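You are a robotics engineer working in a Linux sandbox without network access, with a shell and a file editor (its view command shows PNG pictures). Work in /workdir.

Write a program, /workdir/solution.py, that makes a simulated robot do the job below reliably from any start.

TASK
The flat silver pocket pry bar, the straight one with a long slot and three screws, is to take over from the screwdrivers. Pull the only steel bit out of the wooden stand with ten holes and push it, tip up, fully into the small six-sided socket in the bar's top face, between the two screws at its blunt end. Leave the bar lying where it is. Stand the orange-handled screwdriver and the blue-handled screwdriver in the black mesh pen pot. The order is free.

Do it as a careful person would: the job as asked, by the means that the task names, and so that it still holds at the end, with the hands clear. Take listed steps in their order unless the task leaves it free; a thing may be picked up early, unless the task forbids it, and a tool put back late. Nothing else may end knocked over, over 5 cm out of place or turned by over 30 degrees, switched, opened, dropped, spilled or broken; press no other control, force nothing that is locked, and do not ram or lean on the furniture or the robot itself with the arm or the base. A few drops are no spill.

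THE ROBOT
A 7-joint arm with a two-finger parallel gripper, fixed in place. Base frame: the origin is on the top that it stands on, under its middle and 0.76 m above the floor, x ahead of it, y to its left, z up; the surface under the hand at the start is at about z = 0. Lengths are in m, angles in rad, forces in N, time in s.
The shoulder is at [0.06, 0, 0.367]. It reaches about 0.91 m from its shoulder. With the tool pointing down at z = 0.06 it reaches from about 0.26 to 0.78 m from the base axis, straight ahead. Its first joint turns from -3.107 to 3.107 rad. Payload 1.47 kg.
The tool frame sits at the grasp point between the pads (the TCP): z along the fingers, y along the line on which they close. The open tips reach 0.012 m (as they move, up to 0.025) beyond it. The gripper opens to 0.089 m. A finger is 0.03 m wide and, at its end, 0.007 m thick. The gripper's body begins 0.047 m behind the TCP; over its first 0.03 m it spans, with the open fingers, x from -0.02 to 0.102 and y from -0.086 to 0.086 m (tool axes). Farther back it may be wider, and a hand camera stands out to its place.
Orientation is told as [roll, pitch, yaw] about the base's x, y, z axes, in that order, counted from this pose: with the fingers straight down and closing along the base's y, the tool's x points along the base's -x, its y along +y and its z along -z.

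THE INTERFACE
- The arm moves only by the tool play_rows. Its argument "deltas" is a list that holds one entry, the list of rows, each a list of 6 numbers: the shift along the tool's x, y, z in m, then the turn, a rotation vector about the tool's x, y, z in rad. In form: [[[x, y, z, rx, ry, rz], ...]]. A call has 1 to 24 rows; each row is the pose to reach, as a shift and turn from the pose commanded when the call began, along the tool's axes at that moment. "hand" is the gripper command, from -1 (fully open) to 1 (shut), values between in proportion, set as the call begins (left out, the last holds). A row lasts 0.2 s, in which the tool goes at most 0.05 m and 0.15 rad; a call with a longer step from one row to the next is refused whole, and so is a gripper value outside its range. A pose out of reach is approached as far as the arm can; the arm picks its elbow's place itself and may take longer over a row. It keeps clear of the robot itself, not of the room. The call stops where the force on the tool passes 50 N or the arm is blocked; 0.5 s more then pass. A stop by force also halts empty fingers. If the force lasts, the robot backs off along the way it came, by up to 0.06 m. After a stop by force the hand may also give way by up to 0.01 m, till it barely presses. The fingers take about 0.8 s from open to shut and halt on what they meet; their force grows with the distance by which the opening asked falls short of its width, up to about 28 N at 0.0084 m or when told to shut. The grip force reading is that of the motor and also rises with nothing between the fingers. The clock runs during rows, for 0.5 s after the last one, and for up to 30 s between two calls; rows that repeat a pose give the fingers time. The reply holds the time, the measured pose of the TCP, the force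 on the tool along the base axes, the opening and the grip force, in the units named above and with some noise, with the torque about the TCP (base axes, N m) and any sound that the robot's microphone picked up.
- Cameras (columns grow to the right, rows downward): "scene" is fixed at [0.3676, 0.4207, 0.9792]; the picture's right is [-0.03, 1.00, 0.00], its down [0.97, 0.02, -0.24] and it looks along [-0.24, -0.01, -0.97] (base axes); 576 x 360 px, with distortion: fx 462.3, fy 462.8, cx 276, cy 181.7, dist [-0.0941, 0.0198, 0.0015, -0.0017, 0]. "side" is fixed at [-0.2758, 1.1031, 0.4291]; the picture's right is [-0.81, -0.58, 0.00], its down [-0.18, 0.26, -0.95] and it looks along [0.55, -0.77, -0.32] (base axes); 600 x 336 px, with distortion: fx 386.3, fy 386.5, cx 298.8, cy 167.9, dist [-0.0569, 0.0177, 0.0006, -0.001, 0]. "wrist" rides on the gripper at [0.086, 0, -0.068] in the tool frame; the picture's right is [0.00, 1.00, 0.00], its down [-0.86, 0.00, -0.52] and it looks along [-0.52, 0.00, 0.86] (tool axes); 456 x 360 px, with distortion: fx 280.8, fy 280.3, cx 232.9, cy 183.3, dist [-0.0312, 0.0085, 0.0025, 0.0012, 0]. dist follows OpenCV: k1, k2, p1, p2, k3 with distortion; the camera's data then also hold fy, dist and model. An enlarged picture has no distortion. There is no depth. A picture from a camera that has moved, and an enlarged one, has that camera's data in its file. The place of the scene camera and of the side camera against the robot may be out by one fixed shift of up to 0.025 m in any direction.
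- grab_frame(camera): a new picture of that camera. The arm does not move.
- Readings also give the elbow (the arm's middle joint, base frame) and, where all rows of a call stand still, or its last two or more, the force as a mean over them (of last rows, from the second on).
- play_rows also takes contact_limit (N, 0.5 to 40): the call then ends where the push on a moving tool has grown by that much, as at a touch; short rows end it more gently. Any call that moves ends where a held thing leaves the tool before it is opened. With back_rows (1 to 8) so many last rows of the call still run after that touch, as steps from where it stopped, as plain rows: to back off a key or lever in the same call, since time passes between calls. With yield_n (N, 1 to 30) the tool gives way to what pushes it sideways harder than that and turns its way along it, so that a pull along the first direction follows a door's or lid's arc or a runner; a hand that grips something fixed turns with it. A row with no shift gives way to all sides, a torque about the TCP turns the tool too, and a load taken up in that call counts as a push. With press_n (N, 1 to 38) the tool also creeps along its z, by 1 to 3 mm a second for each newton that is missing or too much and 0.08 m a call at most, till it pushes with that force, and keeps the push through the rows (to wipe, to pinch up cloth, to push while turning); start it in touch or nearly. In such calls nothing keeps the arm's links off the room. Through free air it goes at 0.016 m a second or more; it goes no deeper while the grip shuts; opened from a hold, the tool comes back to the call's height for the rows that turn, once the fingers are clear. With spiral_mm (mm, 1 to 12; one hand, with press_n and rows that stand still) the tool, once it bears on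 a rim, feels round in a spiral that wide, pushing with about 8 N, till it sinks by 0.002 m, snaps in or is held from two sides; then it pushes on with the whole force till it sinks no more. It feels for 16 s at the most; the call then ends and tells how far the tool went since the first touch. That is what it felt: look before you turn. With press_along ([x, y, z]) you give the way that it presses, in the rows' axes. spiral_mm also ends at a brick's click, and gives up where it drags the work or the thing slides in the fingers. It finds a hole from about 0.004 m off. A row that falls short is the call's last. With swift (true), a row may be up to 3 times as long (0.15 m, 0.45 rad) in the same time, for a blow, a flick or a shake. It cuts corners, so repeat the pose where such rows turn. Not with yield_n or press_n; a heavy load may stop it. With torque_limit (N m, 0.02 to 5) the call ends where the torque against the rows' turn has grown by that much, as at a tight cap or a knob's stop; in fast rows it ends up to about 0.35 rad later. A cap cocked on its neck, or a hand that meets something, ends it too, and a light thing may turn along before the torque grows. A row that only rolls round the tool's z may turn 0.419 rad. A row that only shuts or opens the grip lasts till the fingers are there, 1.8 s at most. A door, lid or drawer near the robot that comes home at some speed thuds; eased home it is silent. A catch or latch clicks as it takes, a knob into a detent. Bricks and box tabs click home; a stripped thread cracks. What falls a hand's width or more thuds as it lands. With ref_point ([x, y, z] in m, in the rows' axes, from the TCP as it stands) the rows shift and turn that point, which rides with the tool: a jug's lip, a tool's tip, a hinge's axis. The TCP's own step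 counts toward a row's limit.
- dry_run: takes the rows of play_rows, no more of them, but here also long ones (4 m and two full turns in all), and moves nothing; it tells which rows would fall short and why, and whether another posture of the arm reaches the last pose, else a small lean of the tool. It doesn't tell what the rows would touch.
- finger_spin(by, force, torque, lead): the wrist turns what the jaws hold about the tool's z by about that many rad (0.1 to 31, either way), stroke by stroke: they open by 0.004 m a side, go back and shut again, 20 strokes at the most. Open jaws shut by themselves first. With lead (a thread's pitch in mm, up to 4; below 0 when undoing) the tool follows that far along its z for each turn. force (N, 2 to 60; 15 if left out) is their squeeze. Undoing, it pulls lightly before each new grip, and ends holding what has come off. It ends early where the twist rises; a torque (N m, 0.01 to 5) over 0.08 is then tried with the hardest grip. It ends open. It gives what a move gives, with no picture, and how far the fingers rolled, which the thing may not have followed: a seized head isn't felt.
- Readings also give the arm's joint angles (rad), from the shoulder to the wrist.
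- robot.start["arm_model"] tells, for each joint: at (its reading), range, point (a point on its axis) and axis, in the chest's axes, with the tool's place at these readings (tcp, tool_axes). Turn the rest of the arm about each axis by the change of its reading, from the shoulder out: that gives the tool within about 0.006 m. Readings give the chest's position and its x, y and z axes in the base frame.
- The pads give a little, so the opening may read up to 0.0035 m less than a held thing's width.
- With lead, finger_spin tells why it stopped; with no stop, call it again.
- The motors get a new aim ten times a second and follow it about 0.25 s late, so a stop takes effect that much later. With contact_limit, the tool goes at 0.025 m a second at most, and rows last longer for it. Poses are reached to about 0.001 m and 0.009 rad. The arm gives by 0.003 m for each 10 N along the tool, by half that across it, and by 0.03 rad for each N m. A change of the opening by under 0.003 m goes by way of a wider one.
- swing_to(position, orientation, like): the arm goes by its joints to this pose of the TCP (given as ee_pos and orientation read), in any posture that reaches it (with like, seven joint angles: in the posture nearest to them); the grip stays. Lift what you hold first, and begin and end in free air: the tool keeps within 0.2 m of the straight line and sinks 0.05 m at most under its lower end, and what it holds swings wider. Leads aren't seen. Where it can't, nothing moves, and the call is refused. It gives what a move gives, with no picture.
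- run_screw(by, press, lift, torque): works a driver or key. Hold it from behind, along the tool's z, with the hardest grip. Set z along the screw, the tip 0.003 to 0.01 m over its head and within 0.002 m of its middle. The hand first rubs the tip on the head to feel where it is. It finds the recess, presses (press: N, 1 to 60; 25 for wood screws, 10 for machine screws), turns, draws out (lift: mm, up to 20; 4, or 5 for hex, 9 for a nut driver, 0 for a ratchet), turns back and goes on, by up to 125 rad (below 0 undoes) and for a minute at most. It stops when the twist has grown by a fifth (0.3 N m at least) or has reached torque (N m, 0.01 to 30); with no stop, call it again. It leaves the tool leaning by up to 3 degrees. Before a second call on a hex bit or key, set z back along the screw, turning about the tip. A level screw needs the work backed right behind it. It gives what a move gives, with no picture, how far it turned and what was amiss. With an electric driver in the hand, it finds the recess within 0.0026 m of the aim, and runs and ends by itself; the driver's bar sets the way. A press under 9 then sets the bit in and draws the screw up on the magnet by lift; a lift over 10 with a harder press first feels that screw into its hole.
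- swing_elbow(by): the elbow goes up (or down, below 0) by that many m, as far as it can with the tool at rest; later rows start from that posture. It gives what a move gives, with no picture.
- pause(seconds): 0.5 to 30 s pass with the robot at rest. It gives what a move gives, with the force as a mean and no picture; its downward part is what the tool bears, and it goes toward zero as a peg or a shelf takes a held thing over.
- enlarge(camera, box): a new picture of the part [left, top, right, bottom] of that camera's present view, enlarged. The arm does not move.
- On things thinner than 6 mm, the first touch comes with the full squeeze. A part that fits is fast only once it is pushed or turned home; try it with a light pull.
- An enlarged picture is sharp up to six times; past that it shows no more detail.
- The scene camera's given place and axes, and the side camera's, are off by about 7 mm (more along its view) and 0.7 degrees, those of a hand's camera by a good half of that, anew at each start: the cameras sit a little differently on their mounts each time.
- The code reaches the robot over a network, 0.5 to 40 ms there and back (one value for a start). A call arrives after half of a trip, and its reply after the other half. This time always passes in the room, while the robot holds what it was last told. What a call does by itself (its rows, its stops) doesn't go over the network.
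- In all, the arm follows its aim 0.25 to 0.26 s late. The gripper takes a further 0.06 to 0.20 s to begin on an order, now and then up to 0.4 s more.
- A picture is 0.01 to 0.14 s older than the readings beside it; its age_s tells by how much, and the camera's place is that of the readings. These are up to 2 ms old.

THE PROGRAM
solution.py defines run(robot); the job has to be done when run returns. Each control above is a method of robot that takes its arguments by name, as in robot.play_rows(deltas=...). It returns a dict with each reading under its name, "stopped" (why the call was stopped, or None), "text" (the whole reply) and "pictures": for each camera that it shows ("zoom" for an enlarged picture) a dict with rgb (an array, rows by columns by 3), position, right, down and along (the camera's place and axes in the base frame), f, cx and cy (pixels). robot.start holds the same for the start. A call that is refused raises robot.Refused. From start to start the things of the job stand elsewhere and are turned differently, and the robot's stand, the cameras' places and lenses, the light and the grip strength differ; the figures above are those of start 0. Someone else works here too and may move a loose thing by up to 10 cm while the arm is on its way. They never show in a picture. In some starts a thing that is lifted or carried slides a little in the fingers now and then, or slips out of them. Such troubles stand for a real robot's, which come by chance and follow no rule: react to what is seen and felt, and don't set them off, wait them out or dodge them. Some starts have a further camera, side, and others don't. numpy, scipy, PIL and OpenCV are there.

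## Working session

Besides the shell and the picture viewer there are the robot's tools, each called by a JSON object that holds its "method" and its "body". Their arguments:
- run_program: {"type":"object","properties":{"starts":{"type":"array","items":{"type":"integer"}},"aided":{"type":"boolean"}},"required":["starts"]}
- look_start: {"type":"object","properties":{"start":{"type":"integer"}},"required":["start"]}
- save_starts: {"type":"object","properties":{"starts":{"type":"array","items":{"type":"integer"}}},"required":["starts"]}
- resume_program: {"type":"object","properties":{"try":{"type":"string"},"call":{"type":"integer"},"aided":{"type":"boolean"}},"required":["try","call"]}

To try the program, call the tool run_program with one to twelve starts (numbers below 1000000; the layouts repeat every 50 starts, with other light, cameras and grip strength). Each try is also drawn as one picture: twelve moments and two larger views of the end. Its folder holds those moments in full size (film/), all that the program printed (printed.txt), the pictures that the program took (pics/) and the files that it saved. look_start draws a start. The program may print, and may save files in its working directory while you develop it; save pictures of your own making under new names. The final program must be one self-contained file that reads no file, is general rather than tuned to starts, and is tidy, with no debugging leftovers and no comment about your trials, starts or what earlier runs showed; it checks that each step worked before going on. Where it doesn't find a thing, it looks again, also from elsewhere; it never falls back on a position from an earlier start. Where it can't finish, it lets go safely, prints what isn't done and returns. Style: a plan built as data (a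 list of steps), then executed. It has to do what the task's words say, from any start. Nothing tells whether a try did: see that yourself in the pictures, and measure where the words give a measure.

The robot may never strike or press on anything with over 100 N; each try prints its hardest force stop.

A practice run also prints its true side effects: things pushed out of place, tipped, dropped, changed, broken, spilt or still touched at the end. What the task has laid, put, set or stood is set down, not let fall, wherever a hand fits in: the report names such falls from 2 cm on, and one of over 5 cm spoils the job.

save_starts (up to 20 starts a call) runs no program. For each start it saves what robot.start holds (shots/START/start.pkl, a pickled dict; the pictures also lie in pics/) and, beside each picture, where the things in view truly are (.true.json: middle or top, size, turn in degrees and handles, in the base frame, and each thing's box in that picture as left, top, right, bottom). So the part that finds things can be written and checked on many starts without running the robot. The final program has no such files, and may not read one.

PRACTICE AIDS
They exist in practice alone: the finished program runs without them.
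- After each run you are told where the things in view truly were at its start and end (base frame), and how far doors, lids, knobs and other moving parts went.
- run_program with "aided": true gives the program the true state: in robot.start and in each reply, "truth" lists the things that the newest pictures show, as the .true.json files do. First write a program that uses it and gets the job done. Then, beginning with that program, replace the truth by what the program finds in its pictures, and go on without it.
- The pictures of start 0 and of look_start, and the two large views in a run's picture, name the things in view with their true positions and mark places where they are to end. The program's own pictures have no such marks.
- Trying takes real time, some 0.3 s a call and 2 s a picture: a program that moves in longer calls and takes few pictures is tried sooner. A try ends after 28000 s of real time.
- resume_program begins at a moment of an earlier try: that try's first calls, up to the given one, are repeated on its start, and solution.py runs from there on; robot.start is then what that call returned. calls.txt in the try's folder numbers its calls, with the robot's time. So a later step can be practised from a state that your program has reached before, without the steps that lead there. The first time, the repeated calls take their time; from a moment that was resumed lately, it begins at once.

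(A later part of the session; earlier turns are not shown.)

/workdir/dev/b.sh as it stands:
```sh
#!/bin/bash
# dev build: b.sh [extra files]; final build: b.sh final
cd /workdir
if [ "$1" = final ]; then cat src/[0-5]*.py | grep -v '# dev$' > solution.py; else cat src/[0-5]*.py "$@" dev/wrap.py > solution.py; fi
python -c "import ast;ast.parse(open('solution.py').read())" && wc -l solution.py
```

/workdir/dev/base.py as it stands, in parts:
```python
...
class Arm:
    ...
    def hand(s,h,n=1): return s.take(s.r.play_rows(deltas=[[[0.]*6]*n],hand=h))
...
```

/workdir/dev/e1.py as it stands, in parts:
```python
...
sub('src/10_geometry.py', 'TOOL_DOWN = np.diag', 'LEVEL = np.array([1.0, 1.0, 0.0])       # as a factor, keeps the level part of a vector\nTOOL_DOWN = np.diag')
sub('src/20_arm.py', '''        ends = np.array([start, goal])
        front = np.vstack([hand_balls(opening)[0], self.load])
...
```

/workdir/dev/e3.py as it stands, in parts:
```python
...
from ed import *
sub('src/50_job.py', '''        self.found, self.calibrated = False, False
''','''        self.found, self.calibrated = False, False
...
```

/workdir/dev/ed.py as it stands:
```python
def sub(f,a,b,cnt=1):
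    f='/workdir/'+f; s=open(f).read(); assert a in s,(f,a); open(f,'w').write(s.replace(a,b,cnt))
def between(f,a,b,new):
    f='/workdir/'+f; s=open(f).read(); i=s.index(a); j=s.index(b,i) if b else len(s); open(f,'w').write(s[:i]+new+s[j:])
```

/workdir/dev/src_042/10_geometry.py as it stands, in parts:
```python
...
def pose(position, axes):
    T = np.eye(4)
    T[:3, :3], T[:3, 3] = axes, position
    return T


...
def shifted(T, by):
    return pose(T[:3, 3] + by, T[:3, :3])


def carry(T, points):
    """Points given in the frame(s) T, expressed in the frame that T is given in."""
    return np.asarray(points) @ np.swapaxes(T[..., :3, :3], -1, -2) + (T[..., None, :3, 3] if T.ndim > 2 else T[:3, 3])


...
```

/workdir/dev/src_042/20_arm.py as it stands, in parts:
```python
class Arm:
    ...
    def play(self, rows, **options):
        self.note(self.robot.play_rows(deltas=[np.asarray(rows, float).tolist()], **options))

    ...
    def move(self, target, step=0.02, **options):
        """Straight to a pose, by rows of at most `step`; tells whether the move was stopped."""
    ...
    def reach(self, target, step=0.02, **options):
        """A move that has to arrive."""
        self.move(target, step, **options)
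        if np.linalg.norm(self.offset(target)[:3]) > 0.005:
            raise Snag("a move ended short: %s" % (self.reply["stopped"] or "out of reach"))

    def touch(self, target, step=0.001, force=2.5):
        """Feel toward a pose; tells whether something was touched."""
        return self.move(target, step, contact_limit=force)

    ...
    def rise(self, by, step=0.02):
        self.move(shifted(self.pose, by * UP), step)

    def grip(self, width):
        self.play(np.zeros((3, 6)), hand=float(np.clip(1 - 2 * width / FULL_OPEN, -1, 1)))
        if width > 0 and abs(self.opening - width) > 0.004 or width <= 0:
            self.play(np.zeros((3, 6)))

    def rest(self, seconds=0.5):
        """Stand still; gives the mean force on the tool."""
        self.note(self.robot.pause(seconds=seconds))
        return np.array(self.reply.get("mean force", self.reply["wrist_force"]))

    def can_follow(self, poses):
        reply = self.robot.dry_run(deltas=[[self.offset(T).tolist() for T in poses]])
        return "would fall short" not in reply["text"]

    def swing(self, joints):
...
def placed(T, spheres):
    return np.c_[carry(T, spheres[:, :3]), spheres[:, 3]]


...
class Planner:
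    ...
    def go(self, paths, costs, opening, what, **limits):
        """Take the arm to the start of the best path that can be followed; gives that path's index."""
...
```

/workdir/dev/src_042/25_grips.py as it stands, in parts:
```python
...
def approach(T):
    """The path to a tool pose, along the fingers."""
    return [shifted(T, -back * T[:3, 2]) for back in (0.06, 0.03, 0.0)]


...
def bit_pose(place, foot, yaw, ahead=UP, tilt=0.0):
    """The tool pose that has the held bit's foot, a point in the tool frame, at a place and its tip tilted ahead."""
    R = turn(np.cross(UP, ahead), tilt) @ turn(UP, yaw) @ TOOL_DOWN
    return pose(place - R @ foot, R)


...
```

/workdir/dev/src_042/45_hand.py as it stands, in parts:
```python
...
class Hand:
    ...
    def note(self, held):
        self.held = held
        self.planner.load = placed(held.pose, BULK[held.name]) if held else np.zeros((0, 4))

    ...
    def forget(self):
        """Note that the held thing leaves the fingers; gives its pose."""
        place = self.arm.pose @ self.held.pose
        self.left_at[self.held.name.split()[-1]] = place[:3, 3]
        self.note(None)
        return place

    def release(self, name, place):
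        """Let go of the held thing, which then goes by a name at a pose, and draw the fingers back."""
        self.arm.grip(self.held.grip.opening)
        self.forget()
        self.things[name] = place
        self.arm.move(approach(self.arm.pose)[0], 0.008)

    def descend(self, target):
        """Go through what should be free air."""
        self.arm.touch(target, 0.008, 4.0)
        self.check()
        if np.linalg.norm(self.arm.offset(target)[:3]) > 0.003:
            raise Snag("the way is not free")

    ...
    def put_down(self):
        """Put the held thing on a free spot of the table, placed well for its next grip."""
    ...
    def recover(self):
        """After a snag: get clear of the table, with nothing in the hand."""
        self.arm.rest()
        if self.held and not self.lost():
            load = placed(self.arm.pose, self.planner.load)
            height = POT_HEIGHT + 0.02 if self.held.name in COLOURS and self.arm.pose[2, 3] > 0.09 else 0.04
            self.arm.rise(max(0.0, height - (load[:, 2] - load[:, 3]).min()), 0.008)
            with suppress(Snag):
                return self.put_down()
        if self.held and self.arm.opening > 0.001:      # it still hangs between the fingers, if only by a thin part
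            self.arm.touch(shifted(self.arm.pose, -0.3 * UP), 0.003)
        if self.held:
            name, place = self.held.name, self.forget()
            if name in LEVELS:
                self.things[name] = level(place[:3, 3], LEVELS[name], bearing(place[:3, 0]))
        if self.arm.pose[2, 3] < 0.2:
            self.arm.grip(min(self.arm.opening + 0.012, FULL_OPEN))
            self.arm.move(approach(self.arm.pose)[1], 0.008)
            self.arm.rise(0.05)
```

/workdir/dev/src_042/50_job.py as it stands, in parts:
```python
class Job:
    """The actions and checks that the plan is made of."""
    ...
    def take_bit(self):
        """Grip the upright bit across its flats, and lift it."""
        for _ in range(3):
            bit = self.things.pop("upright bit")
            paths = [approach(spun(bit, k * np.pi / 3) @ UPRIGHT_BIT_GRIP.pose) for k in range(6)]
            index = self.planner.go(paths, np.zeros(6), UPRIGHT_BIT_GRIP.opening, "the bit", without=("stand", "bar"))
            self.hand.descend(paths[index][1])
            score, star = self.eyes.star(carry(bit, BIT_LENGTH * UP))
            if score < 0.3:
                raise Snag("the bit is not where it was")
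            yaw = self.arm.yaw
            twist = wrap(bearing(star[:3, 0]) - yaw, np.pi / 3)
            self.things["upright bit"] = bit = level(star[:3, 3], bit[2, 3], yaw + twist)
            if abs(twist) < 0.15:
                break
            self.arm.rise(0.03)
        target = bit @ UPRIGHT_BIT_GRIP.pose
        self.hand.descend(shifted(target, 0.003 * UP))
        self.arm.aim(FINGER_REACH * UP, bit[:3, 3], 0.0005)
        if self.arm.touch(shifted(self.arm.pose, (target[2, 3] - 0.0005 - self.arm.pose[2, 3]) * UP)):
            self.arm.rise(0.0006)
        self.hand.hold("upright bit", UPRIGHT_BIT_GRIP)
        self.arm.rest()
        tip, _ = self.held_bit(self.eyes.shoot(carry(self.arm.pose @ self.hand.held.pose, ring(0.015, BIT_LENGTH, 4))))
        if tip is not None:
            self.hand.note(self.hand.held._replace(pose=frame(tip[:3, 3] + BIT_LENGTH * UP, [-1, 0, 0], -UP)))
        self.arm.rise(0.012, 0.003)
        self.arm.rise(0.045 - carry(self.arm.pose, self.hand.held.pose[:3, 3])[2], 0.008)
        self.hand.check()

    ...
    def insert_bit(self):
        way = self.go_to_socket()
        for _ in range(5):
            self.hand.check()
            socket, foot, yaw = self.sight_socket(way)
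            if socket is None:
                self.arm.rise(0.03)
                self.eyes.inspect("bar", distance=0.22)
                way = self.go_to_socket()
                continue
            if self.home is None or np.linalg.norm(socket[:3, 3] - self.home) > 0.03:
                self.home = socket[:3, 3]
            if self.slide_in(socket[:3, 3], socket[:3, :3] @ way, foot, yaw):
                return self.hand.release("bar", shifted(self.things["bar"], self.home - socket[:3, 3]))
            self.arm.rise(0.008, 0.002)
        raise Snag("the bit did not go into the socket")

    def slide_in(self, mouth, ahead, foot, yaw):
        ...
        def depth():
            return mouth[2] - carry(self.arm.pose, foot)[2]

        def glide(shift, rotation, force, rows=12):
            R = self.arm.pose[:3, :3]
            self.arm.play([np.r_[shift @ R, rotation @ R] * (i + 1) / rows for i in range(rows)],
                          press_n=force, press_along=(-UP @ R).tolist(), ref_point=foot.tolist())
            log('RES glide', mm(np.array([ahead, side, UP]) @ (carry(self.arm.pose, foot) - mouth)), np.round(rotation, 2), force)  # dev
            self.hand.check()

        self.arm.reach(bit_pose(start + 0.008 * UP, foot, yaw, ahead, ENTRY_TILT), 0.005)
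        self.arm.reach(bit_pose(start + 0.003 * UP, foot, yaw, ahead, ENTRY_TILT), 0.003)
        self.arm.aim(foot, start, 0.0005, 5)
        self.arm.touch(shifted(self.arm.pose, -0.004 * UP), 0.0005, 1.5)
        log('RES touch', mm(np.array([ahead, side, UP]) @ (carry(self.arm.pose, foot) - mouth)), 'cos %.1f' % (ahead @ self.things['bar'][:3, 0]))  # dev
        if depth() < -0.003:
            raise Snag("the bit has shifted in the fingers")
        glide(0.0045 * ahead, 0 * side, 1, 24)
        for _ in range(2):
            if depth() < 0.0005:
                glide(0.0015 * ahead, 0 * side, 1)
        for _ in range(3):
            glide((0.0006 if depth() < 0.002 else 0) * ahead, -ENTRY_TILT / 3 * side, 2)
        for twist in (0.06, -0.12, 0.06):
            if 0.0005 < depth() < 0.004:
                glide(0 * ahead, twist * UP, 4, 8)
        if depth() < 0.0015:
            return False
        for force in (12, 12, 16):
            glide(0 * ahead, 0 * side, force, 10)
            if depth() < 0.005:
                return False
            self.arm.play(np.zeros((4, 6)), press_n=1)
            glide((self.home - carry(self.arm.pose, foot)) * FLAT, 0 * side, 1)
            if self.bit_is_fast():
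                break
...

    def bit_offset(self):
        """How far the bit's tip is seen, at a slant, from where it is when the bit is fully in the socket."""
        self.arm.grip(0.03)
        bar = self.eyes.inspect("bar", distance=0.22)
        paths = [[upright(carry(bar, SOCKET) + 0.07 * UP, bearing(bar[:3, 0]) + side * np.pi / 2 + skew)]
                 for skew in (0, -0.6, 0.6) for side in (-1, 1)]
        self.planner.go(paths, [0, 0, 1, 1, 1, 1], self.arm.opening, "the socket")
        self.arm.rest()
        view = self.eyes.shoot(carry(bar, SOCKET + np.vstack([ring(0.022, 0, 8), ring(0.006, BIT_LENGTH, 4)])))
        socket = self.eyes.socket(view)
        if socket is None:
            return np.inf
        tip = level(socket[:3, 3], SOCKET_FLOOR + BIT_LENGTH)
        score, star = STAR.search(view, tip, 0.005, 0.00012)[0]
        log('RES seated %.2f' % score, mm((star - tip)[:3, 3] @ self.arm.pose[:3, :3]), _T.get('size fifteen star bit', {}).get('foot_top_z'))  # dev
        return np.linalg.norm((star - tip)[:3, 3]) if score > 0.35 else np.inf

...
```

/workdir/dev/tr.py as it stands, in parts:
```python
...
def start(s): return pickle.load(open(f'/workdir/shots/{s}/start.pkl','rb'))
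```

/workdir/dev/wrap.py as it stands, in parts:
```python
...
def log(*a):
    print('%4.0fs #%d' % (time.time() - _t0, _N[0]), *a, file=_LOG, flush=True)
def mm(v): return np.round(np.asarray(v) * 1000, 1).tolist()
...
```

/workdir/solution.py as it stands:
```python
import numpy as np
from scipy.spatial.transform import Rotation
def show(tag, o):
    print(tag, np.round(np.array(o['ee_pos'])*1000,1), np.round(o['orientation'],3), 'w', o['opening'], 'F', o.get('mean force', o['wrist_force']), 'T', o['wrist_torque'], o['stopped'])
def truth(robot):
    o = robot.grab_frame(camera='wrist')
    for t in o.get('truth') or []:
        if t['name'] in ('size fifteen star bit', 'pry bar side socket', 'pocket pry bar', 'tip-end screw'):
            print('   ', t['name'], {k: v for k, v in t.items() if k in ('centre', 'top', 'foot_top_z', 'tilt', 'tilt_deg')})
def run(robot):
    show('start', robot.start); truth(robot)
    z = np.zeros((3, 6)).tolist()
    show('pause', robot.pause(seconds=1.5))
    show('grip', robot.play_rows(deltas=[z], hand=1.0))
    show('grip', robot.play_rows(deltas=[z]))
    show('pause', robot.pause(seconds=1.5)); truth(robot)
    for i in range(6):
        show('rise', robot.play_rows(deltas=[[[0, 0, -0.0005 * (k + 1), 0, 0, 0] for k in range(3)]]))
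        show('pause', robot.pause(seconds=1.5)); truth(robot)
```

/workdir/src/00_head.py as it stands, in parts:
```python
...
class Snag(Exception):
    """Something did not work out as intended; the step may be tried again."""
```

```bash
cd /workdir && python - <<'EOF'
import sys; sys.path.insert(0,'dev')
from ed import sub, between
sub('src/20_arm.py', '''        """Stand still; gives the mean force on the tool."""
        self.note(self.robot.pause(seconds=seconds))
        return np.array(self.reply.get("mean force", self.reply["wrist_force"]))
''', '''        self.note(self.robot.pause(seconds=seconds))

    def weigh(self):
        """The weight that the hand bears."""
        self.rest(1.5)
        return -self.reply.get("mean force", self.reply["wrist_force"])[2]
''')
between('src/45_hand.py', '    def release(self, name, place):', '    def descend(self, target):', '''    def let_go(self):
        self.arm.grip(self.held.grip.opening)
        self.forget()
        self.arm.move(approach(self.arm.pose)[0], 0.008)

    def release(self, name, place):
        """Let go of the held thing, which then goes by a name at a pose."""
        self.things[name] = place
        self.let_go()

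    def lift_off(self):
        """Lift the held thing a little; if it is the bit and the bar comes along, put them back and let go."""
        self.arm.rise(0.012, 0.003)
        if self.held.name in BIT_ENDS and self.arm.weigh() > BAR_PULL:
            self.arm.touch(shifted(self.arm.pose, -0.015 * UP))
            self.let_go()
            raise Snag("the bit is stuck fast")

''')
sub('src/45_hand.py', '''            load = placed(self.arm.pose, self.planner.load)
            height = POT_HEIGHT + 0.02 if self.held.name in COLOURS and self.arm.pose[2, 3] > 0.09 else 0.04
            self.arm.rise(max(0.0, height - (load[:, 2] - load[:, 3]).min()), 0.008)
            with suppress(Snag):
                return self.put_down()
''', '''            height = POT_HEIGHT + 0.02 if self.held.name in COLOURS and self.arm.pose[2, 3] > 0.09 else 0.04
            with suppress(Snag):
                self.lift_off()
                load = placed(self.arm.pose, self.planner.load)
                self.arm.rise(max(0.0, height - (load[:, 2] - load[:, 3]).min()), 0.008)
                return self.put_down()
''')
sub('src/50_job.py', '''        self.arm.rise(0.012, 0.003)
        self.arm.rise(0.045''', '''        self.hand.lift_off()
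        self.arm.rise(0.045''')
sub('src/50_job.py', '''            self.arm.rise(0.008, 0.002)
        raise Snag("the bit did not go''', '''            self.hand.lift_off()
        raise Snag("the bit did not go''')
sub('src/50_job.py', '''        self.arm.reach(bit_pose(start + 0.008 * UP''', '''        def push(force):
            """Push straight down, then draw the bar back by as much as the bit has dragged it."""
            glide(0 * ahead, 0 * side, force, 10)
            self.arm.play(np.zeros((4, 6)), press_n=1)
            glide((self.home - carry(self.arm.pose, foot)) * FLAT, 0 * side, 1)

        self.arm.reach(bit_pose(start + 0.008 * UP''')
between('src/50_job.py', '''        if depth() < 0.0015:
            return False''', '    def bit_offset(self):', '''        if depth() > 0.0015:
            push(12)
        if depth() < 0.0045:
            return False
        for force in (12, 16):
            if self.bit_is_fast():
                break
            push(force)
        return True

    def bit_is_fast(self):
        """Grip the bit anew and pull lightly: if it is fast, the hand bears some of the bar's weight."""
        self.arm.grip(UPRIGHT_BIT_GRIP.opening)
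        self.arm.grip(0)
        seat = self.arm.pose
        self.arm.rise(0.003, 0.0005)
        pull = self.arm.weigh()
        log('RES pull %.2f' % pull, mm((self.arm.pose - seat)[:3, 3]))  # dev
        self.arm.touch(seat, 0.0005)
        return pull > BAR_PULL

''')
EOF
dev/b.sh; cat >> solution.py <<'EOF'

# fault injection into my own checks
_run2 = run
def run(robot):
    mode = int(abs(robot.start['ee_pos'][0] * 1e4)) % 1
    used = set()
    _slide, _fast, _off = Job.slide_in, Job.bit_is_fast, Job.bit_offset
    def slide(self, *a):
        r = _slide(self, *a)
        if r and 's' not in used: used.add('s'); log('RES FAKE not in'); return False
        return r
    def fast(self):
        _fast(self); return False
    def off(self):
        r = _off(self)
        if 's' in used and 'o' not in used: used.add('o'); log('RES FAKE unseen'); return np.inf
        return r
    Job.slide_in, Job.bit_is_fast, Job.bit_offset = slide, fast, off
    del PLAN[3:]
    _run2(robot)
EOF
```

```text
1659 solution.py
```

{"method": "run_program", "body": {"starts": [112,113,114,115], "aided": true}}

```text
start 112: the program ran to its end; ended at 430 s after 276 calls; force stops 0; side effects: none; picture: runs/045_start112/film.png
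truly, at the start (base frame, m): size fifteen star bit middle [0.193, 0.4, 0.023], turned 0.0 degrees; pry bar side socket top [0.329, 0.603, 0.003], turned -92.0 degrees; cross screwdriver middle [0.406, 0.607, 0.011], turned 61.0 degrees; pen pot middle [0.448, 0.437, 0.049], turned -105.0 degrees; flat screwdriver middle [0.205, 0.511, 0.011], turned 170.0 degrees; bit stand middle [0.206, 0.4, 0.01], turned -90.0 degrees
truly, at the end (base frame, m): size fifteen star bit middle [0.328, 0.603, 0.015], turned -18.0 degrees; pry bar side socket top [0.328, 0.603, 0.003], turned -91.0 degrees; cross screwdriver middle [0.406, 0.607, 0.011], turned 61.0 degrees; pen pot middle [0.448, 0.437, 0.049], turned -105.0 degrees; flat screwdriver middle [0.205, 0.511, 0.011], turned 170.0 degrees; socket-end screw middle [0.329, 0.611, 0.007], turned -91.0 degrees; notch screw middle [0.329, 0.586, 0.007], turned -91.0 degrees; pry bar cover plate middle [0.327, 0.562, 0.008], turned -91.0 degrees; flat bit middle [0.327, 0.561, 0.006], turned -91.0 degrees; pocket pry bar middle [0.327, 0.55, 0.004], turned -91.0 degrees; cross bit middle [0.326, 0.526, 0.006], turned -91.0 degrees; tip-end screw middle [0.326, 0.501, 0.007], turned -91.0 degrees; bit stand middle [0.207, 0.399, 0.01], turned -90.0 degrees; bunch of keys middle [0.616, 0.59, 0.003], turned -60.0 degrees; wristwatch middle [0.596, 0.41, 0.005], turned -93.0 degrees; wallet middle [0.646, 0.72, 0.009], turned -83.0 degrees
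truly, parts that move: calliper slide slides from 0 (shut) to 100 (open) mm: -0 at the start, -0 to -0 on the way, -0 at the end
seat the bit in the pry bar's socket: the bit is stuck fast
seat the bit in the pry bar's socket: the bit is not to be seen
real 499s, 103 pictures

start 113: the program ran to its end; ended at 606 s after 364 calls; force stops 0; side effects: none; picture: runs/045_start113/film.png
truly, at the start (base frame, m): size fifteen star bit middle [0.082, 0.4, 0.023], turned 0.0 degrees; pry bar side socket top [0.217, 0.603, 0.003], turned -92.0 degrees; cross screwdriver middle [0.119, 0.698, 0.011], turned 150.0 degrees; pen pot middle [0.221, 0.27, 0.049], turned 142.0 degrees; flat screwdriver middle [0.355, 0.501, 0.011], turned -106.0 degrees; bit stand middle [0.095, 0.4, 0.01], turned -90.0 degrees; cross bit middle [0.214, 0.526, 0.006], turned -92.0 degrees; pocket pry bar middle [0.215, 0.55, 0.004], turned -92.0 degrees; pry bar cover plate middle [0.215, 0.562, 0.008], turned -92.0 degrees; flat bit middle [0.215, 0.561, 0.006], turned -92.0 degrees; wristwatch middle [0.485, 0.41, 0.005], turned -93.0 degrees
truly, at the end (base frame, m): size fifteen star bit middle [0.217, 0.603, 0.015], turned -23.0 degrees; pry bar side socket top [0.217, 0.603, 0.003], turned -93.0 degrees; cross screwdriver middle [0.119, 0.698, 0.011], turned 150.0 degrees; pen pot middle [0.221, 0.27, 0.049], turned 142.0 degrees; flat screwdriver middle [0.355, 0.501, 0.011], turned -106.0 degrees; socket-end screw middle [0.218, 0.611, 0.007], turned -93.0 degrees; notch screw middle [0.217, 0.586, 0.007], turned -93.0 degrees; pry bar cover plate middle [0.215, 0.562, 0.008], turned -93.0 degrees; flat bit middle [0.215, 0.561, 0.006], turned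 -93.0 degrees; pocket pry bar middle [0.215, 0.55, 0.004], turned -93.0 degrees; cross bit middle [0.214, 0.526, 0.006], turned -93.0 degrees; tip-end screw middle [0.212, 0.501, 0.007], turned -93.0 degrees; bit stand middle [0.095, 0.4, 0.01], turned -90.0 degrees; bunch of keys middle [0.505, 0.59, 0.003], turned -60.0 degrees; wristwatch middle [0.485, 0.41, 0.005], turned -93.0 degrees; wallet middle [0.535, 0.72, 0.009], turned -83.0 degrees
truly, parts that move: top desk pedestal drawer slides from 0 (shut) to 455 (open) mm: 0 at the start, 0 to 0 on the way, 0 at the end
seat the bit in the pry bar's socket: the bit is stuck fast
seat the bit in the pry bar's socket: the bit is not to be seen
real 659s, 139 pictures

start 114: the program ran to its end; ended at 545 s after 336 calls; force stops 0; side effects: none; picture: runs/045_start114/film.png
truly, at the start (base frame, m): size fifteen star bit middle [0.272, 0.293, 0.023], turned -45.0 degrees; pry bar side socket top [0.511, 0.341, 0.003], turned -137.0 degrees; cross screwdriver middle [0.622, 0.321, 0.011], turned -53.0 degrees; pen pot middle [0.324, 0.1, 0.049], turned -12.0 degrees; flat screwdriver middle [0.545, 0.165, 0.011], turned -111.0 degrees
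truly, at the end (base frame, m): size fifteen star bit middle [0.51, 0.341, 0.015], turned -64.0 degrees; pry bar side socket top [0.51, 0.341, 0.003], turned -136.0 degrees; cross screwdriver middle [0.622, 0.321, 0.011], turned -53.0 degrees; pen pot middle [0.324, 0.1, 0.049], turned -12.0 degrees; flat screwdriver middle [0.545, 0.165, 0.011], turned -111.0 degrees; socket-end screw middle [0.517, 0.347, 0.007], turned -136.0 degrees; notch screw middle [0.499, 0.329, 0.007], turned -136.0 degrees; pry bar cover plate middle [0.481, 0.313, 0.008], turned -136.0 degrees; flat bit middle [0.48, 0.312, 0.006], turned -136.0 degrees; pocket pry bar middle [0.472, 0.304, 0.004], turned -136.0 degrees; cross bit middle [0.455, 0.288, 0.006], turned -136.0 degrees; tip-end screw middle [0.437, 0.271, 0.007], turned -136.0 degrees; bit stand middle [0.281, 0.284, 0.01], turned -135.0 degrees; bunch of keys middle [0.706, 0.129, 0.003], turned -105.0 degrees; wristwatch middle [0.564, 0.016, 0.005], turned -138.0 degrees; wallet middle [0.819, 0.2, 0.009], turned -128.0 degrees
truly, parts that move: calliper slide slides from 0 (shut) to 100 (open) mm: -0 at the start, -0 to -0 on the way, -0 at the end
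seat the bit in the pry bar's socket: the bit is stuck fast
seat the bit in the pry bar's socket: the bit is not to be seen
real 613s, 129 pictures

start 115: the program ran to its end; ended at 310 s after 205 calls; force stops 0; side effects: none; picture: runs/045_start115/film.png
truly, at the start (base frame, m): size fifteen star bit middle [0.293, 0.273, 0.023], turned -45.0 degrees; pry bar side socket top [0.532, 0.32, 0.003], turned -137.0 degrees; cross screwdriver middle [0.496, 0.424, 0.011], turned -45.0 degrees; pen pot middle [0.445, 0.087, 0.049], turned -21.0 degrees; flat screwdriver middle [0.662, 0.332, 0.011], turned 102.0 degrees; wristwatch middle [0.585, -0.005, 0.005], turned -138.0 degrees; threadlocker cap middle [0.534, -0.223, 0.067], turned -125.0 degrees; torch middle [0.656, -0.061, 0.022], turned -131.0 degrees; threadlocker stick middle [0.534, -0.223, 0.034], turned -125.0 degrees; tip-end screw middle [0.458, 0.251, 0.007], turned -137.0 degrees; magnetic bit handle middle [0.219, -0.127, 0.011], turned -44.0 degrees; cross bit middle [0.476, 0.268, 0.006], turned -137.0 degrees; bit stand middle [0.302, 0.264, 0.01], turned -135.0 degrees; pocket pry bar middle [0.494, 0.284, 0.004], turned -137.0 degrees; flat bit middle [0.502, 0.292, 0.006], turned -137.0 degrees; pry bar cover plate middle [0.502, 0.293, 0.008], turned -137.0 degrees
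truly, at the end (base frame, m): size fifteen star bit middle [0.532, 0.319, 0.015], turned -68.0 degrees; pry bar side socket top [0.532, 0.319, 0.003], turned -139.0 degrees; cross screwdriver middle [0.496, 0.424, 0.011], turned -45.0 degrees; pen pot middle [0.445, 0.087, 0.049], turned -21.0 degrees; flat screwdriver middle [0.662, 0.332, 0.011], turned 102.0 degrees; socket-end screw middle [0.538, 0.325, 0.007], turned -139.0 degrees; notch screw middle [0.52, 0.308, 0.007], turned -139.0 degrees; pry bar cover plate middle [0.501, 0.292, 0.008], turned -139.0 degrees; flat bit middle [0.5, 0.292, 0.006], turned -139.0 degrees; pocket pry bar middle [0.492, 0.285, 0.004], turned -139.0 degrees; cross bit middle [0.474, 0.269, 0.006], turned -139.0 degrees; tip-end screw middle [0.455, 0.253, 0.007], turned -139.0 degrees; bit stand middle [0.303, 0.264, 0.01], turned -135.0 degrees; bunch of keys middle [0.726, 0.108, 0.003], turned -105.0 degrees; wristwatch middle [0.585, -0.005, 0.005], turned -138.0 degrees; wallet middle [0.839, 0.179, 0.009], turned -128.0 degrees
seat the bit in the pry bar's socket: the bit is stuck fast
seat the bit in the pry bar's socket: the bit is stuck fast
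real 335s, 62 pictures
```

```bash
cd /workdir && dev/b.sh && tail -5 solution.py | cut -c1-120; grep -h -E 'RES pull' runs/045*/log.txt | awk '{print $5}' | tr '\n' ' '
```

```text
1659 solution.py
Planner.__init__ = pinit
_run = run
def run(robot):
    try: _run(Spy(robot))
    finally: pickle.dump((_PATH, {k: v for k, v in robot.start.items() if k != 'pictures'}), open('path.pkl', 'wb')); pr
1.16 1.36 1.23 0.95 1.38 1.43 0.86 1.19 
```

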